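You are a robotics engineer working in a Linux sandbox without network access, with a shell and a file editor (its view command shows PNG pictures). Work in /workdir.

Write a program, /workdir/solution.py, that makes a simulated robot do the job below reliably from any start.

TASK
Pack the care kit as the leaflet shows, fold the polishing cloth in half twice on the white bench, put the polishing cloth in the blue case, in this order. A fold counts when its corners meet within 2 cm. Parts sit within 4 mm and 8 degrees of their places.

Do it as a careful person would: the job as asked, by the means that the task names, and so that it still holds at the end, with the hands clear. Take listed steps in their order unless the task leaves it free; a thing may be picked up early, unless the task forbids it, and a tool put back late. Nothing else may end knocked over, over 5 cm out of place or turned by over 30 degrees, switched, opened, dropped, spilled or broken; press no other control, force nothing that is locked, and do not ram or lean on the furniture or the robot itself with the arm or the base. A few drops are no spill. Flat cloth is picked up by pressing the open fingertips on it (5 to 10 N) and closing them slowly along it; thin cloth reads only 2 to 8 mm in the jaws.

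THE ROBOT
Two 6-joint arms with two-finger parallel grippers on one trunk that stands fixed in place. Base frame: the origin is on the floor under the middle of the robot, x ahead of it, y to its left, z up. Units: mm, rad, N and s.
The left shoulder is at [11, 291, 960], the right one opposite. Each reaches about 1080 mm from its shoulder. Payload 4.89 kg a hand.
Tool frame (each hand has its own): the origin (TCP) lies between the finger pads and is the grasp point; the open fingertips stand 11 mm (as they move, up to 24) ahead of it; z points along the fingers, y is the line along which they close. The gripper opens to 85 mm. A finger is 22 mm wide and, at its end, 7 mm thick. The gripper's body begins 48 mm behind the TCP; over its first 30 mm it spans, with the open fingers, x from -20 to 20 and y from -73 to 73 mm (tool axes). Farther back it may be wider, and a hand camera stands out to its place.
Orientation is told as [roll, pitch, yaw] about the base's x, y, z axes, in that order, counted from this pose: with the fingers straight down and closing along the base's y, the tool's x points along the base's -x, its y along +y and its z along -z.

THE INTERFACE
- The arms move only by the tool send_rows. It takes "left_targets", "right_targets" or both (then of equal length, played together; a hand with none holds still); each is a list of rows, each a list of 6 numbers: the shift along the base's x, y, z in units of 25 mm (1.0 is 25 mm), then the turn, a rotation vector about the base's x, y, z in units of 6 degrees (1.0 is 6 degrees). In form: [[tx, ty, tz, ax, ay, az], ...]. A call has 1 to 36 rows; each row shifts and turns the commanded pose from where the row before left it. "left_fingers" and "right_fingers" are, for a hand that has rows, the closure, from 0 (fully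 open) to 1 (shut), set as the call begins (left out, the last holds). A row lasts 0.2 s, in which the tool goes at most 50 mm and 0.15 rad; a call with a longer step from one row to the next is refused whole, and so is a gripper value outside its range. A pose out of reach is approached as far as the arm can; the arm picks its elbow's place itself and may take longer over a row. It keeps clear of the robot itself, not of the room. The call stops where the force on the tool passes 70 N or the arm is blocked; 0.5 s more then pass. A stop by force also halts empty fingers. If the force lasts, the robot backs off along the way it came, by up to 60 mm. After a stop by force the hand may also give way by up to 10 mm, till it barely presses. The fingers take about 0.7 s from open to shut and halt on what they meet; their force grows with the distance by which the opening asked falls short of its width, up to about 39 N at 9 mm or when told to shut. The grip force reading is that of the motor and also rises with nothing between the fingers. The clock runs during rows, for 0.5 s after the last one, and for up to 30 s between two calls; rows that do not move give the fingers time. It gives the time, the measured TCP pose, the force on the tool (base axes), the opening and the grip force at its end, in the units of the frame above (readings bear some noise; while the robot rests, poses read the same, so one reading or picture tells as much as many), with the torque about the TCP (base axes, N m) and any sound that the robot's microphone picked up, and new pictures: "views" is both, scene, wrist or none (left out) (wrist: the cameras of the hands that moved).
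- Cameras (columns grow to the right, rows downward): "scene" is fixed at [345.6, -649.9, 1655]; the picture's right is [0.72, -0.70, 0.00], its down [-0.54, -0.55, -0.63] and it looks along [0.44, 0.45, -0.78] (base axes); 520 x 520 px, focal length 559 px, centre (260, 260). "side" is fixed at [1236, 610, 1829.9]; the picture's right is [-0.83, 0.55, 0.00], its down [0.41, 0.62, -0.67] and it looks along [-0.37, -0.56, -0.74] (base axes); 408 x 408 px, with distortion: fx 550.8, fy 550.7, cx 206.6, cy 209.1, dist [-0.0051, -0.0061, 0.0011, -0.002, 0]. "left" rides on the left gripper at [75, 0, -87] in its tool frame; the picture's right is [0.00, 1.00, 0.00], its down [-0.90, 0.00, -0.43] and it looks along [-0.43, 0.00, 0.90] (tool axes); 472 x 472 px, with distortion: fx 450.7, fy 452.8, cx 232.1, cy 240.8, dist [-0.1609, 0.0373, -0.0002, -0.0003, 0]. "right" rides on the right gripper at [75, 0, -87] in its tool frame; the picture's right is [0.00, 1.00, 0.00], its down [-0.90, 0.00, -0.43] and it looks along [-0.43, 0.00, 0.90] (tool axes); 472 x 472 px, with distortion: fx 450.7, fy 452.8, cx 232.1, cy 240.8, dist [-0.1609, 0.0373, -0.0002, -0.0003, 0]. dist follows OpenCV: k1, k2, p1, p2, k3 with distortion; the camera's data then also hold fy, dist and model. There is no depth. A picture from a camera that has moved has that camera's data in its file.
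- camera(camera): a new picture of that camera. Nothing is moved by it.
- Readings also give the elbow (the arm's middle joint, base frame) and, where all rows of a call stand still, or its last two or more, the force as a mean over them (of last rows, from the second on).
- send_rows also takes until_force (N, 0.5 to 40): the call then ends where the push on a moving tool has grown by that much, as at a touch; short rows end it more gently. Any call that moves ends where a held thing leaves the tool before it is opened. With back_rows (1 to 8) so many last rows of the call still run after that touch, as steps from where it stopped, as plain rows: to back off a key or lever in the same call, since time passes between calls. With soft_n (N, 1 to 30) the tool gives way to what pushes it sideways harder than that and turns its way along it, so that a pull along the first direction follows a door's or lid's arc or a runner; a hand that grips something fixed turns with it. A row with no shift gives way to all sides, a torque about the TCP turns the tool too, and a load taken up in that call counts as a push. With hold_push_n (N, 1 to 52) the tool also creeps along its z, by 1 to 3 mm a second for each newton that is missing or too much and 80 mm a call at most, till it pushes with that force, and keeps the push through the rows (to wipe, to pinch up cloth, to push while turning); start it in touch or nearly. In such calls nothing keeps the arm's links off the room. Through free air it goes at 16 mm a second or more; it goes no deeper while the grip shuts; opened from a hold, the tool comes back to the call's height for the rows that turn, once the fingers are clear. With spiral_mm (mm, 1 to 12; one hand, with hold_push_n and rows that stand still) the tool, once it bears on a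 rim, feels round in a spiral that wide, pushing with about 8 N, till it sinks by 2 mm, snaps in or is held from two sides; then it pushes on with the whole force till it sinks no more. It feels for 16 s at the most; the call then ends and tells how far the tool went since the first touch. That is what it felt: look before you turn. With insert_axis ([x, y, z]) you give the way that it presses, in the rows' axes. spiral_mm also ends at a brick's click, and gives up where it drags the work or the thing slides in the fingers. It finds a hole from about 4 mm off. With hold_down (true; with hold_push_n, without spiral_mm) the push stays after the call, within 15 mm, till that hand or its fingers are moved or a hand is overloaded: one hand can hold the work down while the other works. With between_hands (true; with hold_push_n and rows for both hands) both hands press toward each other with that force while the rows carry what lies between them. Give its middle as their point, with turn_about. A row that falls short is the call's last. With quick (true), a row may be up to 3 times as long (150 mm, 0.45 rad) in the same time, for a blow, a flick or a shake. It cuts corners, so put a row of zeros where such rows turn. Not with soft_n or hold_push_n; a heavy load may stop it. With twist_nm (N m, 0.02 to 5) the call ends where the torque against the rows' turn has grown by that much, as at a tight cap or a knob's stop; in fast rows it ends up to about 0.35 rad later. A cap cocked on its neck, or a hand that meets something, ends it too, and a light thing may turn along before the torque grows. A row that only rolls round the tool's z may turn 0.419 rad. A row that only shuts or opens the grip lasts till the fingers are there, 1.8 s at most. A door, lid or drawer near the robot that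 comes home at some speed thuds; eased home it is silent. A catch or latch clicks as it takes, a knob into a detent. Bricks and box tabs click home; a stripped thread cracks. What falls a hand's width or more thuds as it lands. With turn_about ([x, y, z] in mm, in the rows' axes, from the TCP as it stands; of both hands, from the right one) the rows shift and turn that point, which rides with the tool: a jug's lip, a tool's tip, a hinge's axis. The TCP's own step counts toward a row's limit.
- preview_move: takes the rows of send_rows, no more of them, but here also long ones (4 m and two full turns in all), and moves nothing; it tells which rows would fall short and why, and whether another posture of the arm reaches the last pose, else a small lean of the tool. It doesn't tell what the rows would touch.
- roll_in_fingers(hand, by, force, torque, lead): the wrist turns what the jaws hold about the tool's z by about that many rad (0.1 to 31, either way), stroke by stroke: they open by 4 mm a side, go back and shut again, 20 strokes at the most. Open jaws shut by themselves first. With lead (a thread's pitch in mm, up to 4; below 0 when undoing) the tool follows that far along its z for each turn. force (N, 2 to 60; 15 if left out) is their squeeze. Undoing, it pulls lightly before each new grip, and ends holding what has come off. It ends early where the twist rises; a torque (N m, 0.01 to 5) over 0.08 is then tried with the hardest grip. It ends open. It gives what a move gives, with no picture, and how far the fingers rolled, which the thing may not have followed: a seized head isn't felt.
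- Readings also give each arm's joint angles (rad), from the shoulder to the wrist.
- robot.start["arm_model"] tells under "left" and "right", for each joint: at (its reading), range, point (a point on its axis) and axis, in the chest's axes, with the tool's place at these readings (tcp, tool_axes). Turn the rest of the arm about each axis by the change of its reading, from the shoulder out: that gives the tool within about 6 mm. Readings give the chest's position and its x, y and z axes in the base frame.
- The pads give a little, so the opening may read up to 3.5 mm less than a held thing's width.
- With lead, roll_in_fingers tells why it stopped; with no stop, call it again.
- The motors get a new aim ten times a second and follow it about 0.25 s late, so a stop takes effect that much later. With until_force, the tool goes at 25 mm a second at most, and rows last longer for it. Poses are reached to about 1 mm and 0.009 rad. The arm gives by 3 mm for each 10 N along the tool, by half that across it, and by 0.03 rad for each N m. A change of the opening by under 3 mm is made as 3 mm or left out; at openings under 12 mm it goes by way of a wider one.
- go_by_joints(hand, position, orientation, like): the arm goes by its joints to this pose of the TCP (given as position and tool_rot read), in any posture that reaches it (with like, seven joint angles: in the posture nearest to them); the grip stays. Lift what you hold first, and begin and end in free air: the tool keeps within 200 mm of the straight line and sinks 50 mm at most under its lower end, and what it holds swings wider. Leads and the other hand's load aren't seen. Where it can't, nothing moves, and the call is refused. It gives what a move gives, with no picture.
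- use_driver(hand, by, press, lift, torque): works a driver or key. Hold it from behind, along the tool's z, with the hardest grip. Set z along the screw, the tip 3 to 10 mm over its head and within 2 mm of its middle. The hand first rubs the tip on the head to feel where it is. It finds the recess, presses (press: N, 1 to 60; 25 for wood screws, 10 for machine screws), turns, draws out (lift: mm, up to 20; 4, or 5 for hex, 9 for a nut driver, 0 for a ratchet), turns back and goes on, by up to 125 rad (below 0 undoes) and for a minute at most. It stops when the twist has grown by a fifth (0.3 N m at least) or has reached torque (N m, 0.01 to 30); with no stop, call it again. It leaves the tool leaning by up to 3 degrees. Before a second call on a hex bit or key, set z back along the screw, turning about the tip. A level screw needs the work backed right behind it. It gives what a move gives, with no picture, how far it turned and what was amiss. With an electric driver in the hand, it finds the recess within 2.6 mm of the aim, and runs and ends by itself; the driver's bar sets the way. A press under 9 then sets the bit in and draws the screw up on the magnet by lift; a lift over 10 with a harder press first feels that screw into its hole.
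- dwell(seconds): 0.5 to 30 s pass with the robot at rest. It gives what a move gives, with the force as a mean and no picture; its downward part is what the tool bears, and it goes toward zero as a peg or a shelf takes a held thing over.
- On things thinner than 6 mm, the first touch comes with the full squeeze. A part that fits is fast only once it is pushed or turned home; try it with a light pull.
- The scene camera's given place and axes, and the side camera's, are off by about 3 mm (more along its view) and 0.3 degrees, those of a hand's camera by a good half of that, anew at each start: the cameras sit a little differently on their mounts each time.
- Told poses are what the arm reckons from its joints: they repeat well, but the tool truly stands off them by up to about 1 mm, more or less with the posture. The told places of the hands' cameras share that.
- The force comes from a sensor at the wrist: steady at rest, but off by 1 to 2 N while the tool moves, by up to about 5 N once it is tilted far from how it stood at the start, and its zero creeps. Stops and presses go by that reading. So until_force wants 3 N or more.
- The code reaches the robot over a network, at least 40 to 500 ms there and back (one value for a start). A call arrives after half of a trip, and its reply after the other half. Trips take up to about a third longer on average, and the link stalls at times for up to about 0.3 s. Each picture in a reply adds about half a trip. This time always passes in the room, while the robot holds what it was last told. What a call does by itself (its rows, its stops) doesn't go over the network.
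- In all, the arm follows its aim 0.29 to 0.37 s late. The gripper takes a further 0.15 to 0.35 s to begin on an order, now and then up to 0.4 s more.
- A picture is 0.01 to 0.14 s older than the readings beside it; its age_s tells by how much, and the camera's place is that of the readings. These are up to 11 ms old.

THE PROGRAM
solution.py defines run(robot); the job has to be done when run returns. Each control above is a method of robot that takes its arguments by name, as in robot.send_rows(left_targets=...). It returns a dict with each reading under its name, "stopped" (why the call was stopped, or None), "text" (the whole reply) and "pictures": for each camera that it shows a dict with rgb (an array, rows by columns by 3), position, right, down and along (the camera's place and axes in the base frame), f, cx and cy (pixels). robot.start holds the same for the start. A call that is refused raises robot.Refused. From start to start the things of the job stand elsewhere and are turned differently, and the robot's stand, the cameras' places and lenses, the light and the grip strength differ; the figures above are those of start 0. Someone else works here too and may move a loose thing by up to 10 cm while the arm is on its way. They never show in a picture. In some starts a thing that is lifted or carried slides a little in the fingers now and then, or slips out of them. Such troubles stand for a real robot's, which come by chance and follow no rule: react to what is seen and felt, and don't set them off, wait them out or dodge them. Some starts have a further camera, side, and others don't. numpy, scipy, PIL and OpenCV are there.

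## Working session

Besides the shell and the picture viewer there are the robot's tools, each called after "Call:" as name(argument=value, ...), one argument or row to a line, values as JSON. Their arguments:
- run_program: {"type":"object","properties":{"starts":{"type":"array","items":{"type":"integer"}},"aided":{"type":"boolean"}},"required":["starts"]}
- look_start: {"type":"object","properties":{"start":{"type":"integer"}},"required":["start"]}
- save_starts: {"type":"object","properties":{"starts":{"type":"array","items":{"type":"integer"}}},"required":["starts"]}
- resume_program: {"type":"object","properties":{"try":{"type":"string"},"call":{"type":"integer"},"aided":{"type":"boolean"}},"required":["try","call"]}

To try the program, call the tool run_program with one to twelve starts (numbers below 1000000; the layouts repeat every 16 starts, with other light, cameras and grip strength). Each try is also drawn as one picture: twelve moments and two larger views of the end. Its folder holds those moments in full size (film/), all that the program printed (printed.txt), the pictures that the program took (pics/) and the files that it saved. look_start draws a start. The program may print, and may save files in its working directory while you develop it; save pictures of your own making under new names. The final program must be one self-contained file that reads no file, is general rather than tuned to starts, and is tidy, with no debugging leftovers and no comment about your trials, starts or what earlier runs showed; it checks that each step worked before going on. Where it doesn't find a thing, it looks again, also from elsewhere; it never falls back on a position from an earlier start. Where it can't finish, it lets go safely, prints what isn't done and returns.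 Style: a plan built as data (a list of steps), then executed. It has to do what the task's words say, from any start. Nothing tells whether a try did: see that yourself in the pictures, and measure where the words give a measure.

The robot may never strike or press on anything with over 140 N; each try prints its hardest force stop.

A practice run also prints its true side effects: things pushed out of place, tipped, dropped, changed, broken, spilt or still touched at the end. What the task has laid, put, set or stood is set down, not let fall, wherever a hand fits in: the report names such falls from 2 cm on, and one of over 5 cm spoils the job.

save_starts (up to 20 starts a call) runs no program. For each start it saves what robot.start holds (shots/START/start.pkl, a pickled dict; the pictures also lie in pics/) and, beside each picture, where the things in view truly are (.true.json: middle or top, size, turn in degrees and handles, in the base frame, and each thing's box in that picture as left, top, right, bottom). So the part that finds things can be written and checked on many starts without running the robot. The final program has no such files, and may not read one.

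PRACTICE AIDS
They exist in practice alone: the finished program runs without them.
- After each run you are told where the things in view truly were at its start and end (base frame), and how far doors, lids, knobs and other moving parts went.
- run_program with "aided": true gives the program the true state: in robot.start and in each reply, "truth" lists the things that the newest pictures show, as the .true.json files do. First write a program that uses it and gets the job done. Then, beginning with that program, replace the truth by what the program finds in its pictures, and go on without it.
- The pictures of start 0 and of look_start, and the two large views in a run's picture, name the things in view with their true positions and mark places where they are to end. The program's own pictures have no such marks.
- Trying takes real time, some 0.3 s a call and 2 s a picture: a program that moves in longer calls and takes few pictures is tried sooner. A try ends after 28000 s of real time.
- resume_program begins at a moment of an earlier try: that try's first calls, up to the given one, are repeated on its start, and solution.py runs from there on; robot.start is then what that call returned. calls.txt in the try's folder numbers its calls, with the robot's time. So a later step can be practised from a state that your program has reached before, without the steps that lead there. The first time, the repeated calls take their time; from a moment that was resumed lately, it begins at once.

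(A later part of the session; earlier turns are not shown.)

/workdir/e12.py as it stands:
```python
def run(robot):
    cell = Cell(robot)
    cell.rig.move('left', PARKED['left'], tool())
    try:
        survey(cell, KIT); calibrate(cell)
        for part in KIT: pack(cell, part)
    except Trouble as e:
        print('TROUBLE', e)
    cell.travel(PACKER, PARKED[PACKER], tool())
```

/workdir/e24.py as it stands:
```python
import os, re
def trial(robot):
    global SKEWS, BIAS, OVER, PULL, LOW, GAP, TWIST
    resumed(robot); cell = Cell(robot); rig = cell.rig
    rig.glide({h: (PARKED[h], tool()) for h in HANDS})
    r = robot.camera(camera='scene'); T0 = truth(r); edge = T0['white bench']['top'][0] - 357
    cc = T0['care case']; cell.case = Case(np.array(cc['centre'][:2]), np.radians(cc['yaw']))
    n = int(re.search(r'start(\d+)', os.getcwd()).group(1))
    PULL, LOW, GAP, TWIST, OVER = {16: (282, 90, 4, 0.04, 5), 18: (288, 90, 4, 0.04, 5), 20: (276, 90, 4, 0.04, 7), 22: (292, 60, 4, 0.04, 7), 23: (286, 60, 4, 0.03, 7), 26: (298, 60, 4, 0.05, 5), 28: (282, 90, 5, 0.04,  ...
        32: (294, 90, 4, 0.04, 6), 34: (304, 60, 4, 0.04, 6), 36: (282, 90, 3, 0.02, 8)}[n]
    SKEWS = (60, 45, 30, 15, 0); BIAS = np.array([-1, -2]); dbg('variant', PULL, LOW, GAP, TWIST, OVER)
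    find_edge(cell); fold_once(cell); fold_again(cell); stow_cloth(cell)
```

Call:
run_program(
  starts=[16,18,20,22,23,26,28,32,34,36],
  aided=true,
)

```text
start 16: the program ran to its end; ended at 203 s after 92 calls; force stops 0; side effects: none; picture: runs/033_start16/film.png
truly, at the start (base frame, mm): care case middle [815.0, -401.0, 752.0], turned -85.0 degrees; glass cleaner bottle middle [970.0, -164.0, 778.0], turned -120.0 degrees; brass gland middle [699.0, -196.0, 759.0], turned -137.0 degrees; grease tub middle [870.0, -186.0, 758.0], turned 66.0 degrees; stopping plug middle [612.0, -363.0, 754.0], turned 4.0 degrees; drying capsule middle [622.0, -228.0, 761.0], turned 98.0 degrees; touch-up paint pot middle [768.0, -155.0, 758.0], turned 46.0 degrees; polishing cloth middle [798.0, 104.0, 741.0], its own corners [[606.0, 265.0, 741.0], [640.0, -77.0, 741.0], [980.0, -50.0, 741.0], [947.0, 291.0, 741.0]], 100% lying open; white bench top [907.0, -50.0, 740.0], turned -90.0 degrees; blue case top [784.0, -404.0, 744.0], turned -85.0 degrees
truly, at the end (base frame, mm): care case middle [815.0, -401.0, 752.0], turned -85.0 degrees; glass cleaner bottle middle [970.0, -164.0, 778.0], turned -120.0 degrees; brass gland middle [699.0, -196.0, 759.0], turned -137.0 degrees; grease tub middle [870.0, -186.0, 758.0], turned 66.0 degrees; stopping plug middle [612.0, -363.0, 754.0], turned 4.0 degrees; drying capsule middle [622.0, -228.0, 761.0], turned 98.0 degrees; touch-up paint pot middle [768.0, -155.0, 758.0], turned 46.0 degrees; polishing cloth middle [784.0, -400.0, 749.0], its own corners [[863.0, -310.0, 745.0], [860.0, -316.0, 751.0], [856.0, -307.0, 748.0], [857.0, -313.0, 747.0]], 26% lying open; white bench top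 [907.0, -50.0, 740.0], turned -90.0 degrees; blue case top [784.0, -404.0, 744.0], turned -85.0 degrees

start 18: the program ran to its end; ended at 266 s after 101 calls; force stops 0; side effects: none; picture: runs/033_start18/film.png
truly, at the start (base frame, mm): care case middle [700.0, -385.0, 752.0], turned 85.0 degrees; glass cleaner bottle middle [508.0, -124.0, 778.0], turned -10.0 degrees; brass gland middle [578.0, -185.0, 759.0], turned -127.0 degrees; grease tub middle [732.0, -196.0, 758.0], turned 38.0 degrees; stopping plug middle [501.0, -244.0, 754.0], turned 58.0 degrees; drying capsule middle [671.0, -187.0, 761.0], turned 70.0 degrees; touch-up paint pot middle [767.0, -131.0, 758.0], turned -59.0 degrees; polishing cloth middle [673.0, 155.0, 741.0], its own corners [[532.0, 362.0, 741.0], [471.0, 24.0, 741.0], [806.0, -43.0, 741.0], [867.0, 295.0, 741.0]], 100% lying open; white bench top [807.0, 0.0, 740.0], turned -90.0 degrees; blue case top [731.0, -387.0, 744.0], turned 85.0 degrees
truly, at the end (base frame, mm): care case middle [700.0, -385.0, 752.0], turned 85.0 degrees; glass cleaner bottle middle [508.0, -124.0, 778.0], turned -10.0 degrees; brass gland middle [578.0, -185.0, 759.0], turned -127.0 degrees; grease tub middle [732.0, -194.0, 758.0], turned 38.0 degrees; stopping plug middle [501.0, -244.0, 754.0], turned 58.0 degrees; drying capsule middle [671.0, -187.0, 761.0], turned 70.0 degrees; touch-up paint pot middle [767.0, -131.0, 758.0], turned -59.0 degrees; polishing cloth middle [734.0, -382.0, 749.0], its own corners [[831.0, -309.0, 745.0], [827.0, -314.0, 751.0], [821.0, -307.0, 748.0], [819.0, -308.0, 747.0]], 26% lying open; white bench top [807.0, 0.0, 740.0], turned -90.0 degrees; blue case top [731.0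, -387.0, 744.0], turned 85.0 degrees; leaflet middle [1029.0, -158.0, 873.0], turned -100.0 degrees

start 20: the program ran to its end; ended at 233 s after 92 calls; force stops 0; side effects: none; picture: runs/033_start20/film.png
truly, at the start (base frame, mm): care case middle [771.0, -457.0, 752.0], turned -157.0 degrees; glass cleaner bottle middle [796.0, -159.0, 778.0], turned 46.0 degrees; brass gland middle [953.0, -210.0, 759.0], turned -60.0 degrees; grease tub middle [892.0, -194.0, 758.0], turned -55.0 degrees; stopping plug middle [663.0, -172.0, 754.0], turned -176.0 degrees; drying capsule middle [667.0, -226.0, 761.0], turned 141.0 degrees; touch-up paint pot middle [809.0, -236.0, 758.0], turned 78.0 degrees; polishing cloth middle [768.0, 102.0, 741.0], its own corners [[569.0, 254.0, 741.0], [618.0, -86.0, 741.0], [957.0, -44.0, 741.0], [908.0, 296.0, 741.0]], 100% lying open; white bench top [907.0, -50.0, 740.0], turned -90.0 degrees; blue case top [759.0, -429.0, 744.0], turned -157.0 degrees
truly, at the end (base frame, mm): care case middle [771.0, -457.0, 752.0], turned -157.0 degrees; glass cleaner bottle middle [796.0, -159.0, 778.0], turned 46.0 degrees; brass gland middle [953.0, -210.0, 759.0], turned -60.0 degrees; grease tub middle [892.0, -194.0, 758.0], turned -55.0 degrees; stopping plug middle [663.0, -172.0, 754.0], turned -176.0 degrees; drying capsule middle [667.0, -226.0, 761.0], turned 141.0 degrees; touch-up paint pot middle [809.0, -236.0, 758.0], turned 78.0 degrees; polishing cloth middle [752.0, -434.0, 749.0], its own corners [[644.0, -388.0, 745.0], [647.0, -388.0, 751.0], [640.0, -398.0, 750.0], [648.0, -392.0, 747.0]], 27% lying open; white bench top [907.0, -50.0, 740.0], turned -90.0 degrees; blue case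 top [759.0, -429.0, 744.0], turned -157.0 degrees

start 22: the program ran to its end; ended at 198 s after 92 calls; force stops 0; side effects: none; picture: runs/033_start22/film.png
truly, at the start (base frame, mm): care case middle [740.0, -456.0, 752.0], turned -23.0 degrees; glass cleaner bottle middle [768.0, -183.0, 778.0], turned 35.0 degrees; brass gland middle [574.0, -163.0, 759.0], turned -7.0 degrees; grease tub middle [964.0, -234.0, 758.0], turned 131.0 degrees; stopping plug middle [858.0, -147.0, 754.0], turned -122.0 degrees; drying capsule middle [864.0, -227.0, 761.0], turned -180.0 degrees; touch-up paint pot middle [685.0, -150.0, 758.0], turned -164.0 degrees; polishing cloth middle [777.0, 79.0, 741.0], its own corners [[591.0, 247.0, 741.0], [612.0, -96.0, 741.0], [953.0, -82.0, 741.0], [933.0, 261.0, 741.0]], 100% lying open; white bench top [907.0, -50.0, 740.0], turned -90.0 degrees; blue case top [728.0, -485.0, 744.0], turned -23.0 degrees
truly, at the end (base frame, mm): care case middle [740.0, -456.0, 752.0], turned -23.0 degrees; glass cleaner bottle middle [768.0, -183.0, 778.0], turned 35.0 degrees; brass gland middle [574.0, -163.0, 759.0], turned -7.0 degrees; grease tub middle [964.0, -234.0, 758.0], turned 131.0 degrees; stopping plug middle [858.0, -147.0, 754.0], turned -122.0 degrees; drying capsule middle [864.0, -227.0, 761.0], turned -180.0 degrees; touch-up paint pot middle [685.0, -150.0, 758.0], turned -164.0 degrees; polishing cloth middle [723.0, -482.0, 749.0], its own corners [[678.0, -372.0, 745.0], [688.0, -375.0, 750.0], [675.0, -377.0, 749.0], [676.0, -377.0, 747.0]], 27% lying open; white bench top [907.0, -50.0, 740.0], turned -90.0 degrees; blue case top [728.0, -485.0, 744.0], turned -23.0 degrees

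start 23: the program ran to its end; ended at 208 s after 93 calls; force stops 0; side effects: none; picture: runs/033_start23/film.png
truly, at the start (base frame, mm): care case middle [656.0, -445.0, 752.0], turned 1.0 degrees; glass cleaner bottle middle [845.0, -246.0, 778.0], turned -112.0 degrees; brass gland middle [688.0, -246.0, 759.0], turned 56.0 degrees; grease tub middle [819.0, -182.0, 758.0], turned -77.0 degrees; stopping plug middle [733.0, -193.0, 754.0], turned 159.0 degrees; drying capsule middle [868.0, -390.0, 761.0], turned 100.0 degrees; touch-up paint pot middle [559.0, -234.0, 758.0], turned 43.0 degrees; polishing cloth middle [650.0, 48.0, 741.0], its own corners [[459.0, 209.0, 741.0], [491.0, -132.0, 741.0], [832.0, -107.0, 741.0], [800.0, 235.0, 741.0]], 100% lying open; white bench top [807.0, -100.0, 740.0], turned -90.0 degrees; blue case top [656.0, -476.0, 744.0], turned 1.0 degrees; leaflet middle [996.0, -98.0, 873.0], turned -93.0 degrees
truly, at the end (base frame, mm): care case middle [656.0, -445.0, 752.0], turned 1.0 degrees; glass cleaner bottle middle [845.0, -246.0, 778.0], turned -112.0 degrees; brass gland middle [688.0, -246.0, 759.0], turned 56.0 degrees; grease tub middle [819.0, -182.0, 758.0], turned -77.0 degrees; stopping plug middle [733.0, -193.0, 754.0], turned 159.0 degrees; drying capsule middle [868.0, -390.0, 761.0], turned 100.0 degrees; touch-up paint pot middle [559.0, -234.0, 758.0], turned 43.0 degrees; polishing cloth middle [650.0, -478.0, 749.0], its own corners [[570.0, -389.0, 745.0], [572.0, -391.0, 751.0], [563.0, -399.0, 748.0], [569.0, -397.0, 747.0]], 26% lying open; white bench top [807.0, -100.0, 740.0], turned -90.0 degrees; blue case top [656.0, -476.0, 744.0], turned 1.0 degrees

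start 26: the program ran to its end; ended at 254 s after 100 calls; force stops 0; side effects: none; picture: runs/033_start26/film.png
truly, at the start (base frame, mm): care case middle [787.0, -443.0, 752.0], turned -58.0 degrees; glass cleaner bottle middle [735.0, -148.0, 778.0], turned 52.0 degrees; brass gland middle [733.0, -204.0, 759.0], turned 12.0 degrees; grease tub middle [856.0, -201.0, 758.0], turned 126.0 degrees; stopping plug middle [604.0, -200.0, 754.0], turned -104.0 degrees; drying capsule middle [579.0, -109.0, 761.0], turned 105.0 degrees; touch-up paint pot middle [790.0, -187.0, 758.0], turned 89.0 degrees; polishing cloth middle [790.0, 59.0, 741.0], its own corners [[604.0, 226.0, 741.0], [626.0, -117.0, 741.0], [967.0, -101.0, 741.0], [945.0, 242.0, 741.0]], 100% lying open; white bench top [907.0, -50.0, 740.0], turned -90.0 degrees; blue case top [760.0, -460.0, 744.0], turned -58.0 degrees
truly, at the end (base frame, mm): care case middle [787.0, -443.0, 752.0], turned -58.0 degrees; glass cleaner bottle middle [735.0, -148.0, 778.0], turned 52.0 degrees; brass gland middle [733.0, -204.0, 759.0], turned 12.0 degrees; grease tub middle [856.0, -201.0, 758.0], turned 126.0 degrees; stopping plug middle [604.0, -200.0, 754.0], turned -104.0 degrees; drying capsule middle [579.0, -109.0, 761.0], turned 105.0 degrees; touch-up paint pot middle [790.0, -187.0, 758.0], turned 89.0 degrees; polishing cloth middle [757.0, -449.0, 749.0], its own corners [[785.0, -333.0, 745.0], [788.0, -338.0, 751.0], [778.0, -334.0, 749.0], [778.0, -337.0, 747.0]], 26% lying open; white bench top [907.0, -50.0, 740.0], turned -90.0 degrees; blue case top [760.0, -460.0, 744.0], turned -58.0 degrees

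start 28: the program ran to its end; ended at 230 s after 92 calls; force stops 0; side effects: none; picture: runs/033_start28/film.png
truly, at the start (base frame, mm): care case middle [750.0, -397.0, 752.0], turned -104.0 degrees; glass cleaner bottle middle [923.0, -197.0, 778.0], turned 86.0 degrees; brass gland middle [664.0, -152.0, 759.0], turned 32.0 degrees; grease tub middle [937.0, -133.0, 758.0], turned 6.0 degrees; stopping plug middle [603.0, -107.0, 754.0], turned -21.0 degrees; drying capsule middle [743.0, -158.0, 761.0], turned -113.0 degrees; touch-up paint pot middle [818.0, -176.0, 758.0], turned 179.0 degrees; polishing cloth middle [759.0, 114.0, 741.0], its own corners [[571.0, 279.0, 741.0], [597.0, -63.0, 741.0], [938.0, -44.0, 741.0], [912.0, 298.0, 741.0]], 100% lying open; white bench top [907.0, -50.0, 740.0], turned -90.0 degrees; blue case top [720.0, -390.0, 744.0], turned -104.0 degrees
truly, at the end (base frame, mm): care case middle [750.0, -397.0, 752.0], turned -104.0 degrees; glass cleaner bottle middle [923.0, -197.0, 778.0], turned 86.0 degrees; brass gland middle [664.0, -152.0, 759.0], turned 32.0 degrees; grease tub middle [937.0, -133.0, 758.0], turned 6.0 degrees; stopping plug middle [603.0, -107.0, 754.0], turned -21.0 degrees; drying capsule middle [743.0, -158.0, 761.0], turned -113.0 degrees; touch-up paint pot middle [818.0, -176.0, 758.0], turned 179.0 degrees; polishing cloth middle [719.0, -384.0, 750.0], its own corners [[824.0, -324.0, 745.0], [820.0, -330.0, 751.0], [817.0, -320.0, 748.0], [816.0, -323.0, 747.0]], 26% lying open; white bench top [907.0, -50.0, 740.0], turned -90.0 degrees; blue case top [720.0, -390.0, 744.0], turned -104.0 degrees

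start 32: the program ran to its end; ended at 275 s after 100 calls; force stops 0; side effects: none; picture: runs/033_start32/film.png
truly, at the start (base frame, mm): care case middle [815.0, -401.0, 752.0], turned -85.0 degrees; glass cleaner bottle middle [970.0, -164.0, 778.0], turned -120.0 degrees; brass gland middle [699.0, -196.0, 759.0], turned -137.0 degrees; grease tub middle [870.0, -186.0, 758.0], turned 66.0 degrees; stopping plug middle [612.0, -363.0, 754.0], turned 4.0 degrees; drying capsule middle [622.0, -228.0, 761.0], turned 98.0 degrees; touch-up paint pot middle [768.0, -155.0, 758.0], turned 46.0 degrees; polishing cloth middle [798.0, 104.0, 741.0], its own corners [[606.0, 265.0, 741.0], [640.0, -77.0, 741.0], [980.0, -50.0, 741.0], [947.0, 291.0, 741.0]], 100% lying open; white bench top [907.0, -50.0, 740.0], turned -90.0 degrees; blue case top [784.0, -404.0, 744.0], turned -85.0 degrees
truly, at the end (base frame, mm): care case middle [815.0, -401.0, 752.0], turned -85.0 degrees; glass cleaner bottle middle [970.0, -164.0, 778.0], turned -120.0 degrees; brass gland middle [699.0, -196.0, 759.0], turned -137.0 degrees; grease tub middle [870.0, -186.0, 758.0], turned 66.0 degrees; stopping plug middle [612.0, -363.0, 754.0], turned 4.0 degrees; drying capsule middle [622.0, -228.0, 761.0], turned 98.0 degrees; touch-up paint pot middle [768.0, -155.0, 758.0], turned 46.0 degrees; polishing cloth middle [783.0, -399.0, 750.0], its own corners [[865.0, -310.0, 745.0], [859.0, -314.0, 751.0], [852.0, -304.0, 748.0], [858.0, -314.0, 747.0]], 26% lying open; white bench top [907.0, -50.0, 740.0], turned -90.0 degrees; blue case top [784.0, -404.0, 744.0], turned -85.0 degrees

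start 34: the program ran to its end; ended at 245 s after 109 calls; force stops 0; side effects: none; picture: runs/033_start34/film.png
truly, at the start (base frame, mm): care case middle [700.0, -384.0, 752.0], turned 85.0 degrees; glass cleaner bottle middle [508.0, -124.0, 778.0], turned -10.0 degrees; brass gland middle [578.0, -185.0, 759.0], turned -127.0 degrees; grease tub middle [732.0, -196.0, 758.0], turned 38.0 degrees; stopping plug middle [501.0, -244.0, 754.0], turned 58.0 degrees; drying capsule middle [671.0, -187.0, 761.0], turned 70.0 degrees; touch-up paint pot middle [767.0, -130.0, 758.0], turned -59.0 degrees; polishing cloth middle [673.0, 155.0, 741.0], its own corners [[532.0, 362.0, 741.0], [471.0, 24.0, 741.0], [806.0, -43.0, 741.0], [867.0, 295.0, 741.0]], 100% lying open; white bench top [807.0, 0.0, 740.0], turned -90.0 degrees; blue case top [731.0, -387.0, 744.0], turned 85.0 degrees
truly, at the end (base frame, mm): care case middle [700.0, -384.0, 752.0], turned 85.0 degrees; glass cleaner bottle middle [508.0, -124.0, 778.0], turned -10.0 degrees; brass gland middle [578.0, -185.0, 759.0], turned -127.0 degrees; grease tub middle [732.0, -193.0, 758.0], turned 38.0 degrees; stopping plug middle [501.0, -244.0, 754.0], turned 58.0 degrees; drying capsule middle [671.0, -187.0, 761.0], turned 70.0 degrees; touch-up paint pot middle [767.0, -130.0, 758.0], turned -59.0 degrees; polishing cloth middle [732.0, -378.0, 749.0], its own corners [[835.0, -310.0, 745.0], [831.0, -312.0, 749.0], [825.0, -315.0, 747.0], [802.0, -292.0, 746.0]], 27% lying open; white bench top [807.0, 0.0, 740.0], turned -90.0 degrees; blue case top [731.0, -387.0, 744.0], turned 85.0 degrees; leaflet middle [1029.0, -158.0, 873.0], turned -100.0 degrees

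start 36: the program ran to its end; ended at 219 s after 92 calls; force stops 0; side effects: none; picture: runs/033_start36/film.png
truly, at the start (base frame, mm): care case middle [771.0, -457.0, 752.0], turned -157.0 degrees; glass cleaner bottle middle [796.0, -159.0, 778.0], turned 46.0 degrees; brass gland middle [953.0, -211.0, 759.0], turned -60.0 degrees; grease tub middle [891.0, -194.0, 758.0], turned -55.0 degrees; stopping plug middle [663.0, -172.0, 754.0], turned -176.0 degrees; drying capsule middle [667.0, -226.0, 761.0], turned 141.0 degrees; touch-up paint pot middle [809.0, -236.0, 758.0], turned 78.0 degrees; polishing cloth middle [768.0, 102.0, 741.0], its own corners [[569.0, 254.0, 741.0], [618.0, -86.0, 741.0], [957.0, -44.0, 741.0], [908.0, 296.0, 741.0]], 100% lying open; white bench top [907.0, -50.0, 740.0], turned -90.0 degrees; blue case top [758.0, -429.0, 744.0], turned -157.0 degrees
truly, at the end (base frame, mm): care case middle [771.0, -457.0, 752.0], turned -157.0 degrees; glass cleaner bottle middle [796.0, -159.0, 778.0], turned 46.0 degrees; brass gland middle [953.0, -211.0, 759.0], turned -60.0 degrees; grease tub middle [891.0, -194.0, 758.0], turned -55.0 degrees; stopping plug middle [663.0, -172.0, 754.0], turned -176.0 degrees; drying capsule middle [667.0, -226.0, 761.0], turned 141.0 degrees; touch-up paint pot middle [809.0, -236.0, 758.0], turned 78.0 degrees; polishing cloth middle [754.0, -432.0, 749.0], its own corners [[646.0, -384.0, 745.0], [652.0, -377.0, 751.0], [645.0, -387.0, 748.0], [649.0, -388.0, 747.0]], 26% lying open; white bench top [907.0, -50.0, 740.0], turned -90.0 degrees; blue case top [758.0, -429.0, 744.0], turned -157.0 degrees
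```

```bash
cd /workdir && ls && wc -l src/*.py dev.py x_common.py e12.py e24.py && cat mk.sh logs.sh && ./logs.sh 033 "variant|^ends|outward|free|laid|FOLD2|overhang|faces|raised|CASE|TROUBLE"
```

```text
D.py
L.py
__pycache__
chk.py
cmp.py
cmp2.py
dev.py
e1.py
e10.py
e11.py
e12.py
e13.py
e14.py
e15.py
e16.py
e17.py
e18.py
e19.py
e2.py
e20.py
e21.py
e22.py
e23.py
e24.py
e3.py
e4.py
e5.py
e6.py
e7.py
e8.py
e9.py
last.sh
lib0.py
logs.sh
mk.sh
pics
runs
sheet.py
shots
solution.py
src
start0
t1.py
t2.py
t3.py
t4.py
t5.py
t6.py
t7.py
t8.py
t9.py
v
x_common.py
  226 src/a_base.py
  126 src/b_view.py
  291 src/c_kit.py
  400 src/d_pack.py
  321 src/e_cloth.py
   40 dev.py
   55 x_common.py
    9 e12.py
   12 e24.py
 1480 total
#!/bin/bash
(cat src/[a-e]_*.py dev.py x_common.py; grep -v '^exec(COMMON)' $1) > solution.py; python3 -m py_compile solution.py; date
#!/bin/bash
for d in runs/$1_*; do echo "== $d"; grep -E "${2:-.}" $d/log.txt; done
== runs/033_start16
variant 282 90 4 0.04 5
ends {left:[-22.0 214.5] right:[-22.0 37.5]}
raised [-0.80 0.80 0.50] [0.30 -1.20 -0.40]
faces 2.80 2.80
outward 0.00
free 282 {left:[-17.0 220.5] right:[-11.0 50.5]}
laid [531, 221, 738] [[60,-9,91],[59,-15,98],[2,-7,4]] d01 109 d23 110 d03 8 d12 9 ALL 115 open 0.26 top 836
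FOLD2 [531, 221, 738] [[8,-3,9],[-1,-8,5],[2,-7,4]] d01 12 d23 3 d03 8 d12 11 ALL 12 open 0.26 top 771
overhang 18.8 132.0
raised [-0.10 -0.90 -0.70]
faces 4.00
CASE [863, -310, 745] [[-3,-6,6],[-7,3,3],[-6,-3,2]] d01 9 d23 6 d03 7 d12 10 ALL 10 open 0.26 top 772
== runs/033_start18
variant 288 90 4 0.04 5
ends {left:[-21.0 162.5] right:[-20.1 -12.5]}
raised [-0.60 0.50 -0.90] [-0.20 0.90 -0.40]
faces 2.70 2.70
outward 0.00
free 288 {left:[-6.99 178.5] right:[-4.99 7.47]}
laid [443, 178, 741] [[47,-17,88],[47,-25,92],[1,-11,2]] d01 101 d23 102 d03 11 d12 9 ALL 106 open 0.25 top 833
free 278 {left:[-18.0 176.5] right:[-17.0 5.47]}
laid [431, 176, 738] [[59,-16,90],[58,-24,95],[1,-11,3]] d01 109 d23 109 d03 11 d12 9 ALL 114 open 0.26 top 833
FOLD2 [431, 176, 738] [[6,-2,9],[-1,-8,5],[1,-11,3]] d01 11 d23 4 d03 11 d12 10 ALL 12 open 0.26 top 767
overhang 20.0 84.6
raised [-0.10 -0.20 -0.60]
faces 4.00
CASE [831, -309, 745] [[-4,-5,6],[-10,2,3],[-12,1,2]] d01 9 d23 2 d03 12 d12 10 ALL 12 open 0.26 top 769
== runs/033_start20
variant 276 90 4 0.04 7
ends {left:[-20.9 192.5] right:[-24.2 16.5]}
raised [-0.50 1.10 1.70] [-1.90 -1.90 -0.70]
faces 2.70 2.70
outward 0.00
free 276 {left:[-19.0 206.5] right:[-19.0 34.4]}
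laid [534, 204, 739] [[58,-20,93],[57,-26,100],[2,-8,3]] d01 111 d23 113 d03 9 d12 9 ALL 118 open 0.26 top 839
FOLD2 [534, 204, 738] [[0,-4,9],[-9,-10,4],[2,-8,3]] d01 10 d23 11 d03 9 d12 12 ALL 14 open 0.26 top 770
overhang 22.4 116.9
raised [-2.30 -1.20 -0.60]
faces 4.20
CASE [644, -388, 745] [[3,0,6],[-4,-10,5],[4,-4,2]] d01 7 d23 10 d03 6 d12 12 ALL 12 open 0.27 top 772
== runs/033_start22
variant 292 60 4 0.04 7
ends {left:[-22.0 189.5] right:[-21.0 13.5]}
raised [-1.10 -1.10 -1.40] [-2.30 2.60 -1.50]
faces 2.30 2.90
outward 0.00
free 292 {left:[-19.0 196.5] right:[-14.0 24.5]}
laid [531, 194, 738] [[59,-8,90],[58,-16,97],[2,-6,3]] d01 108 d23 110 d03 7 d12 11 ALL 114 open 0.26 top 835
FOLD2 [531, 194, 738] [[8,-1,9],[-1,-7,5],[2,-6,4]] d01 12 d23 3 d03 7 d12 12 ALL 12 open 0.26 top 768
overhang 18.9 106.5
raised [-2.00 2.40 -1.50]
faces 3.90
CASE [678, -372, 745] [[10,-3,5],[-3,-5,4],[-2,-5,2]] d01 12 d23 2 d03 6 d12 13 ALL 13 open 0.27 top 770
== runs/033_start23
variant 286 60 4 0.03 7
ends {left:[-21.0 168.5] right:[-26.1 -8.49]}
raised [-0.50 1.50 -0.70] [-0.30 0.20 -0.30]
faces 2.40 2.80
outward 0.00
free 286 {left:[-16.0 181.5] right:[-16.0 7.48]}
laid [433, 179, 739] [[57,-18,94],[56,-29,98],[1,-9,3]] d01 111 d23 112 d03 10 d12 12 ALL 117 open 0.26 top 837
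FOLD2 [433, 179, 738] [[4,-3,8],[-5,-12,3],[1,-9,3]] d01 9 d23 7 d03 10 d12 14 ALL 14 open 0.26 top 769
overhang 20.4 90.4
raised [-0.60 -0.60 0.00]
faces 4.00
CASE [570, -389, 745] [[2,-2,6],[-7,-10,3],[-1,-8,2]] d01 7 d23 6 d03 8 d12 12 ALL 13 open 0.26 top 771
== runs/033_start26
variant 298 60 4 0.05 5
ends {left:[-22.0 214.5] right:[-22.0 38.5]}
raised [-0.70 0.60 0.30] [0.60 1.30 -2.00]
faces 2.30 2.90
outward 0.00
free 298 {left:[-11.0 226.5] right:[-13.0 54.5]}
laid [537, 225, 739] [[53,-15,88],[52,-21,95],[2,-8,3]] d01 104 d23 106 d03 9 d12 9 ALL 110 open 0.26 top 834
free 288 {left:[-18.0 225.5] right:[-20.0 51.5]}
laid [528, 222, 733] [[61,-12,94],[60,-18,102],[1,-7,4]] d01 113 d23 115 d03 8 d12 10 ALL 120 open 0.26 top 835
FOLD2 [528, 222, 734] [[5,-1,13],[-2,-6,6],[1,-7,4]] d01 14 d23 4 d03 8 d12 11 ALL 14 open 0.26 top 776
overhang 23.0 134.6
raised [0.50 1.60 -1.80]
faces 4.10
CASE [785, -333, 745] [[3,-5,6],[-7,-1,4],[-7,-4,2]] d01 8 d23 4 d03 8 d12 11 ALL 11 open 0.26 top 775
== runs/033_start28
variant 282 90 5 0.04 6
ends {left:[-21.0 214.5] right:[-19.9 39.5]}
raised [-1.50 -0.80 -0.70] [-0.30 0.10 0.70]
faces 2.40 2.40
outward 0.00
free 282 {left:[-19.0 224.5] right:[-15.0 55.5]}
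laid [532, 224, 739] [[60,-12,87],[59,-18,94],[2,-7,3]] d01 106 d23 108 d03 8 d12 9 ALL 112 open 0.27 top 833
FOLD2 [532, 224, 739] [[7,-1,8],[-1,-7,5],[2,-7,3]] d01 11 d23 4 d03 8 d12 10 ALL 11 open 0.26 top 769
overhang 18.4 136.6
raised [-1.00 0.20 0.80]
faces 3.80
CASE [824, -324, 745] [[-4,-6,6],[-7,4,3],[-8,1,2]] d01 9 d23 3 d03 8 d12 11 ALL 11 open 0.26 top 771
== runs/033_start32
variant 294 90 4 0.04 6
ends {left:[-21.9 192.5] right:[-23.1 17.5]}
raised [0.10 0.10 -0.10] [-1.80 0.80 0.80]
faces 3.00 3.30
outward 0.00
free 294 {left:[2.01 208.5] right:[1.01 37.5]}
laid [552, 208, 741] [[38,-23,89],[37,-30,96],[6,-5,2]] d01 99 d23 102 d03 8 d12 10 ALL 107 open 0.25 top 837
free 284 {left:[-16.0 204.5] right:[-15.0 32.5]}
laid [533, 203, 739] [[57,-17,90],[56,-24,98],[6,-5,4]] d01 108 d23 108 d03 9 d12 11 ALL 115 open 0.26 top 837
FOLD2 [533, 203, 739] [[3,-4,8],[-7,-12,3],[6,-5,4]] d01 9 d23 15 d03 9 d12 14 ALL 15 open 0.27 top 769
overhang 22.0 116.4
raised [-1.80 0.50 -0.20]
faces 4.10
CASE [865, -310, 745] [[-6,-4,6],[-13,6,3],[-7,-4,2]] d01 9 d23 12 d03 8 d12 13 ALL 15 open 0.26 top 770
== runs/033_start34
variant 304 60 4 0.04 6
ends {left:[-21.9 163.5] right:[-23.1 -10.5]}
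raised [1.60 -3.00 0.40] [1.00 1.70 0.10]
faces 2.30 2.30
outward 0.00
free 304 {left:[7.03 193.4] right:[-0.98 10.4]}
laid [458, 194, 741] [[32,-36,95],[31,-41,87],[-14,-35,1]] d01 107 d23 97 d03 38 d12 9 ALL 107 open 0.26 top 836
free 294 {left:[-3.98 189.5] right:[-9.98 5.45]}
laid [446, 189, 741] [[43,-31,94],[42,-36,86],[-13,-34,1]] d01 108 d23 101 d03 36 d12 9 ALL 109 open 0.26 top 835
free 284 {left:[-15.0 186.5] right:[-18.0 1.47]}
laid [435, 185, 737] [[53,-27,99],[53,-32,91],[-12,-32,-3]] d01 115 d23 114 d03 34 d12 9 ALL 121 open 0.26 top 836
FOLD2 [435, 185, 739] [[4,-2,5],[7,-9,4],[-13,-32,-4]] d01 7 d23 32 d03 35 d12 8 ALL 36 open 0.27 top 762
overhang 19.9 88.3
raised [0.60 1.70 -0.40]
faces 3.90
CASE [835, -310, 745] [[-4,-2,4],[-10,-5,2],[-33,18,1]] d01 6 d23 33 d03 38 d12 7 ALL 38 open 0.27 top 765
== runs/033_start36
variant 282 90 3 0.02 8
ends {left:[-21.0 191.5] right:[-23.0 17.5]}
raised [-0.40 -0.50 -0.80] [2.60 1.40 -0.90]
faces 2.20 3.00
outward 0.00
free 282 {left:[-16.0 206.5] right:[-13.0 33.5]}
laid [533, 205, 739] [[56,-16,89],[56,-23,95],[2,-8,3]] d01 106 d23 108 d03 9 d12 9 ALL 113 open 0.26 top 834
FOLD2 [532, 205, 739] [[10,1,8],[0,-5,5],[3,-8,3]] d01 13 d23 5 d03 9 d12 12 ALL 13 open 0.26 top 769
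overhang 18.5 116.2
raised [2.70 1.30 -1.00]
faces 4.40
CASE [646, -384, 745] [[6,7,6],[-1,-3,3],[3,-4,2]] d01 11 d23 4 d03 5 d12 13 ALL 13 open 0.26 top 772
```

```bash
cd /workdir && cat src/a_base.py src/b_view.py
```

```text
import math
from dataclasses import dataclass, replace
from functools import lru_cache

import cv2
import numpy as np
from scipy import ndimage
from scipy.optimize import least_squares
from scipy.spatial.transform import Rotation

HANDS = ("left", "right")
UP = np.array([0.0, 0.0, 1.0])
TOOL_DOWN = np.diag([-1.0, 1.0, -1.0])
CAMERA_AT = np.array([75.0, 0.0, -87.0])
CAMERA_PITCH = math.atan2(0.43, 0.90)
MAX_OPENING = 85.0


class Trouble(Exception):
    """A step that could not be done."""


# ---------------------------------------------------------------- geometry

def unit(v):
    return np.asarray(v, float) / np.linalg.norm(v)


def dist(a, b):
    return float(np.linalg.norm(np.asarray(a, float) - np.asarray(b, float)))


def heading(angle):
    return np.array([math.cos(angle), math.sin(angle)])


def bearing(v):
    return math.atan2(v[1], v[0])


def wrap(angle, period=2 * math.pi):
    return (angle + period / 2) % period - period / 2


def at(xy, z):
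    return np.array([xy[0], xy[1], z], float)


def turn(vector):
    return Rotation.from_rotvec(vector).as_matrix()


def turn_between(a, b):
    return Rotation.from_matrix(b @ a.T).as_rotvec()


def tool(yaw=0.0, lean=0.0, towards=None):
    """Tool axes: fingers down, turned by yaw, their tips swung by lean towards a bearing."""
    towards = yaw if towards is None else towards
    return turn(lean * at(heading(towards - math.pi / 2), 0)) @ turn(yaw * UP) @ TOOL_DOWN


def tilt_and_yaw(axes):
    """Splits tool axes into a turn about the vertical and the tilt that follows it."""
    sideways = np.cross(-UP, axes[:, 2])
    tilt = sideways * math.atan2(np.linalg.norm(sideways), -axes[2, 2]) / max(np.linalg.norm(sideways), 1e-12)
    return tilt, bearing(-(turn(-tilt) @ axes)[:, 0])


def aimed(target, distance, yaw, lean):
    """The tool pose at which its camera looks at a point from a distance."""
    axes = tool(yaw, lean)
    sight = axes @ [-math.sin(CAMERA_PITCH), 0, math.cos(CAMERA_PITCH)]
    return np.asarray(target, float) - sight * distance - axes @ CAMERA_AT, axes


@dataclass
class Frame:
    """Axes on the bench: an origin and the bearing of their x."""
    xy: np.ndarray
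    yaw: float

    def place(self, x, y):
        return self.xy + np.multiply.outer(x, heading(self.yaw)) + np.multiply.outer(y, heading(self.yaw + math.pi / 2))

    def local(self, xy):
        offset = np.asarray(xy)[..., :2] - self.xy
        return np.stack([offset @ heading(self.yaw), offset @ heading(self.yaw + math.pi / 2)], -1)


# ---------------------------------------------------------------- arms

class Reach:
    """Closed-form joint angles of one arm in its working posture (elbow up)."""

    def __init__(self, model, chest):
        points = np.array(model["point"], float)
        self.mirror = np.diag([1.0, -np.sign(points[0, 1]), 1.0])
        self.base = self.mirror @ (points[0] + chest)
        axis = np.array(model["axis"][1], float)
        flat = lambda v: np.linalg.norm(v - (v @ axis) * axis)
        self.upper = flat(points[3] - points[1])
        self.fore = flat(points[4] - points[3])
        self.offset = abs((points[5] - points[0]) @ axis)
        along = np.array(model["axis"][6], float)
        link = points[6] - points[5]
        self.wrist = np.linalg.norm(link - (link @ along) * along)
        self.hand = abs((np.array(model["tcp"]) - points[5]) @ along)
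        self.roll_limit = model["range"][6][1]

    def joints(self, p, axes):
        """Spare reach in mm, wrist bend and wrist roll at a pose."""
        x, z = self.mirror @ axes[:, 0], self.mirror @ axes[:, 2]
        w = self.mirror @ p - self.hand * z - self.base
        radius = math.hypot(w[0], w[1])
        if radius < 2 * self.offset:
            return -1e3, 0.0, 0.0
        swing = bearing(w) - math.asin(self.offset / radius)
        side = at(heading(swing + math.pi / 2), 0)
        link = unit(np.cross(z, side))
        span = np.linalg.norm(w - self.offset * side - self.wrist * link)
        spare = min(self.upper + self.fore - span, span - 200.0)
        roll = math.atan2(np.cross(link, -x) @ z, link @ -x)
        return spare, math.asin(np.clip(side @ z, -1, 1)), roll

    def outward(self, xy):
        """The bearing of a place as seen from the arm's base."""
        return bearing(np.asarray(xy)[:2] - (self.mirror @ self.base)[:2])

    def slack(self, p, axes):
        """Above zero where the pose is reached with room to spare (about mm)."""
        spare, bend, roll = self.joints(np.asarray(p, float), axes)
        return min(spare - 6.0, 300 * (1.15 - abs(bend)), 300 * (self.roll_limit - 0.08 - abs(roll)))


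class Rig:
    """The robot, with the poses that its hands were last sent to."""

    def __init__(self, robot):
        self.robot = robot
        self.reply = robot.start
        chest = np.array(robot.start["chest position"], float)
        self.reach = {h: Reach(robot.start["arm_model"][h], chest) for h in HANDS}
        self.aim = {h: self.pose(h) for h in HANDS}

    def pose(self, hand):
        rpy = self.reply[hand + "_tool_rot"]
        return (np.array(self.reply[hand + "_position"], float),
                Rotation.from_euler("xyz", rpy).as_matrix() @ TOOL_DOWN)

    def opening(self, hand):
        return float(self.reply[hand + "_gripper_width"])

    def force(self, hand):
        return np.array(self.reply[hand + "_force"], float)

    def rows(self, hand, path):
        """The steps from the hand's aim through a list of poses, in the robot's units."""
        return [[float(v) for v in (*((p - was) / 25), *(np.degrees(turn_between(was_axes, axes)) / 6))]
                for (was, was_axes), (p, axes) in zip([self.aim[hand]] + path, path)]

    def reaches(self, stages):
        """Whether the hands could go through these stages, each a pose for every hand."""
        call = {hand + "_targets": self.rows(hand, [stage[hand] for stage in stages]) for hand in stages[0]}
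        return "fall short" not in self.robot.preview_move(**call)["text"]

    def send(self, paths, openings=None, **options):
        """Plays poses, one a row, for one or both hands. Tells whether all were reached."""
        count = max(len(path) for path in paths.values())
        paths = {h: list(path) + [path[-1]] * (count - len(path)) for h, path in paths.items()}
        for first in range(0, count, 36):
            call = dict(options)
            for hand, path in paths.items():
                call[hand + "_targets"] = self.rows(hand, path[first:first + 36])
                self.aim[hand] = path[first:first + 36][-1]
                if openings and hand in openings and first == 0:
                    call[hand + "_fingers"] = float(np.clip(1 - openings[hand] / MAX_OPENING, 0, 1))
            self.reply = self.robot.send_rows(**call)
            astray = any(dist(self.pose(h)[0], self.aim[h][0]) > 8 for h in paths)
            if self.reply["stopped"] or astray or "hold_push_n" in options:
                for hand in paths:
                    self.aim[hand] = self.pose(hand)
                if self.reply["stopped"] or "hold_push_n" not in options:
                    return False
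        return True

    def sweep(self, hand, start, end):
        """The pose as a function of the way from 0 to 1, turning the way round that the wrist allows."""
        (tilt0, yaw0), (tilt1, yaw1) = tilt_and_yaw(start[1]), tilt_and_yaw(end[1])
        short = wrap(yaw1 - yaw0)

        def way(swing):
            return lambda t: (start[0] + t * (end[0] - start[0]),
                              turn(tilt0 + t * (tilt1 - tilt0)) @ turn((yaw0 + t * swing) * UP) @ TOOL_DOWN)

        rolls = [self.reach[hand].joints(*way(short)(t))[2] for t in np.linspace(0, 1, 7)]
        swing = short if np.abs(np.diff(rolls)).max() < math.pi else short - math.copysign(2 * math.pi, short)
        return way(swing), abs(swing) + dist(tilt0, tilt1)

    def glide(self, goals, step=45.0, openings=None, **options):
        """Moves one or both hands along straight lines, so that they arrive together."""
        goals = {h: (np.asarray(p, float), self.aim[h][1] if axes is None else axes) for h, (p, axes) in goals.items()}
        ways = {h: self.sweep(h, self.aim[h], goals[h]) for h in goals}
        count = max(math.ceil(max(dist(goals[h][0], self.aim[h][0]) / step, ways[h][1] / 0.14, 0.5)) for h in goals)
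        return self.send({h: [ways[h][0](k / count) for k in range(1, count + 1)] for h in goals}, openings, **options)

    def trace(self, poses, keys, step=15.0):
        """Plays the poses that a function gives along straight lines between keys, which are its arguments."""
        keys, paths = np.array(keys, float), {}
        for a, b in zip(keys, keys[1:]):
            start, end = poses(*a), poses(*b)
            count = max(math.ceil(max(dist(start[h][0], end[h][0]) / step,
                                      np.linalg.norm(turn_between(start[h][1], end[h][1])) / 0.1, 0.5)) for h in start)
            for k in range(1, count + 1):
                for hand, pose in poses(*(a + (b - a) * k / count)).items():
                    paths.setdefault(hand, []).append(pose)
        return self.send(paths)

    def move(self, hand, p, axes=None, step=45.0, opening=None, **options):
        return self.glide({hand: (p, axes)}, step, None if opening is None else {hand: opening}, **options)

    def shift(self, hand, by, step=45.0, **options):
        return self.move(hand, self.aim[hand][0] + by, None, step, **options)

    def stay(self, hands, rows=1, openings=None, **options):
        return self.send({h: [self.aim[h]] * rows for h in hands}, openings, **options)


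# ---------------------------------------------------------------- pictures

HUES = {"red": (2, 13), "amber": (35, 14), "yellow": (43, 13), "green": (140, 30),
        "cyan": (199, 12), "blue": (221, 11)}


def ramp(value, zero, one):
    return np.clip((value - zero) / (one - zero), 0, 1)


def grid(xs, ys, z):
    x, y = np.meshgrid(xs, ys, indexing="ij")
    return np.dstack([x, y, np.full(x.shape, float(z))])


def ring(radius, z, sides=36):
    angles = (np.arange(sides) + 0.5) * 2 * math.pi / sides
    return np.c_[radius * np.cos(angles), radius * np.sin(angles), np.full(sides, float(z))]


def bench_colour(picture):
    """The colour of the pale bench, by which a camera's cast is taken out."""
    pixels = np.asarray(picture["rgb"], np.float32)[::4, ::4].reshape(-1, 3)
    tint = np.ptp(pixels, axis=1) / (pixels.max(1) + 1)
    pale = pixels[tint <= max(0.25, tint.min())]
    return np.median(pale[pale.sum(1) >= 0.75 * np.percentile(pale.sum(1), 90)], 0)


class View:
    """One picture with its camera; mount is a small correction (shift, turn) in the camera's axes."""

    def __init__(self, picture, white=None, mount=np.zeros(6)):
        own = bench_colour(picture)
        white = own if white is None else white * np.clip(own.sum() / white.sum(), 0.7, 1.3)
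        self.rgb = np.float32(picture["rgb"] / white)
        u, _, vt = np.linalg.svd(np.array([picture[k] for k in ("right", "down", "along")], float).T)
        self.told = np.array(picture["position"], float), u @ vt
        self.focal = np.array([picture["f"], picture.get("fy", picture["f"])], float)
        self.centre = np.array([picture["cx"], picture["cy"]], float) - 0.5
        self.lens = np.array(picture.get("dist", [0.0] * 5), float)
        self.clear = np.ones(self.rgb.shape[:2], np.float32)
        self.maps = {}
        self.remount(mount)

    def remount(self, mount):
        self.position = self.told[0] + self.told[1] @ mount[:3]
        self.axes = self.told[1] @ turn(mount[3:])

    def hide(self, points, margin=3):
        """Marks the pixels that a convex body covers."""
        outline = cv2.convexHull(np.int32(np.round(self.project(points))))
        cv2.fillConvexPoly(self.clear, outline, 0.0)
        cv2.polylines(self.clear, [outline], True, 0.0, 2 * margin + 1)

    def hide_fingers(self, p, axes, opening):
        for side in (-1, 1):
            for block in finger_blocks(opening):
                self.hide(p + (block * [1, side, 1]) @ axes.T)

    def shows(self, point):
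        return self.sample(self.clear, np.array([[point]]))[0, 0] > 0.99

    def colour(self, name):
        """For each pixel, how far it has a named colour (0 to 1)."""
        if not self.maps:
            hue, saturation, value = cv2.split(cv2.cvtColor(cv2.GaussianBlur(self.rgb, (0, 0), 0.7), cv2.COLOR_RGB2HSV))
            vivid = ramp(saturation, 0.12, 0.62) * ramp(saturation * value, 0.04, 0.12)
            for key, (middle, width) in HUES.items():
                self.maps[key] = vivid * ramp(np.abs(wrap(hue - middle, 360)), width + 2, width - 2)
            self.maps["cloth"] = ramp(saturation, 0.18, 0.42) * ramp(value, 0.1, 0.25) * ramp(np.abs(hue - 26), 22, 18)
            self.maps["black"] = ramp(value, 0.6, 0.22) * ramp(saturation * value, 0.16, 0.08)
            self.maps["pale"] = ramp(self.rgb.min(-1), 0.25, 0.7) * ramp(saturation, 0.5, 0.15)
        return self.maps[name]

    def project(self, points):
        """Pixels of base-frame points; far outside the picture for those that can't be seen."""
        local = (np.asarray(points, float) - self.position) @ self.axes
        depth = np.maximum(local[..., 2], 1e-3)
        x, y = np.clip(local[..., 0] / depth, -1.2, 1.2), np.clip(local[..., 1] / depth, -1.2, 1.2)
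        k1, k2, p1, p2, k3 = self.lens
        r2 = x * x + y * y
        radial = 1 + r2 * (k1 + r2 * (k2 + r2 * k3))
        bent = np.stack([x * radial + 2 * p1 * x * y + p2 * (r2 + 2 * x * x),
                         y * radial + p1 * (r2 + 2 * y * y) + 2 * p2 * x * y], -1)
        return np.where(local[..., 2:] > 1, bent * self.focal + self.centre, -1e3)

    def rays(self, pixels):
        """Directions through pixels, in the camera's axes."""
        matrix = np.array([[self.focal[0], 0, self.centre[0]], [0, self.focal[1], self.centre[1]], [0, 0, 1]])
        flat = cv2.undistortPointsIter(np.asarray(pixels, float).reshape(-1, 1, 2), matrix, self.lens, None, None,
                                       (cv2.TERM_CRITERIA_COUNT, 20, 0)).reshape(-1, 2)
        return np.c_[flat, np.ones(len(flat))]

    def meet(self, rays, z):
        """Where rays in the camera's axes meet the level z."""
        rays = rays @ self.axes.T
        return self.position[:2] + rays[:, :2] * ((z - self.position[2]) / rays[:, 2])[:, None]

    def locate(self, pixel, z):
        return self.meet(self.rays([pixel]), z)[0]

    def sample(self, image, points):
        """Values of an image of this view at a 2-D array of base-frame points; 0 outside it."""
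        pixels = self.project(points).astype(np.float32)
        return cv2.remap(np.asarray(image, np.float32), pixels[..., 0], pixels[..., 1], cv2.INTER_LINEAR)

    def scale(self, point):
        """Pixels to the millimetre at a point."""
        return self.focal[0] / max((np.asarray(point) - self.position) @ self.axes[:, 2], 1.0)


def tip_ahead(opening):
    """How far the fingertips stand ahead of the TCP."""
    return float(np.interp(opening, [0, 20, 35, 52, 70, 85], [24.0, 24.0, 23.0, 20.5, 16.0, 11.0]))


def finger_blocks(opening):
    """Corners of the pad and of the links of the finger on the tool's +y side."""
    inner, tip = opening / 2, tip_ahead(opening)
    pad = [(x, y, z) for x in (-11, 11) for y, z in
           ((inner, tip), (inner + 7, tip), (inner + 9, tip - 38), (inner, tip - 38))]
    links = [(x, y, z) for x in (-14, 14) for y, z in
             ((inner + 3, tip - 36), (inner + 24, tip - 44), (inner + 30, -52), (inner / 3, -52))]
    return np.array(pad, float), np.array(links, float)
```

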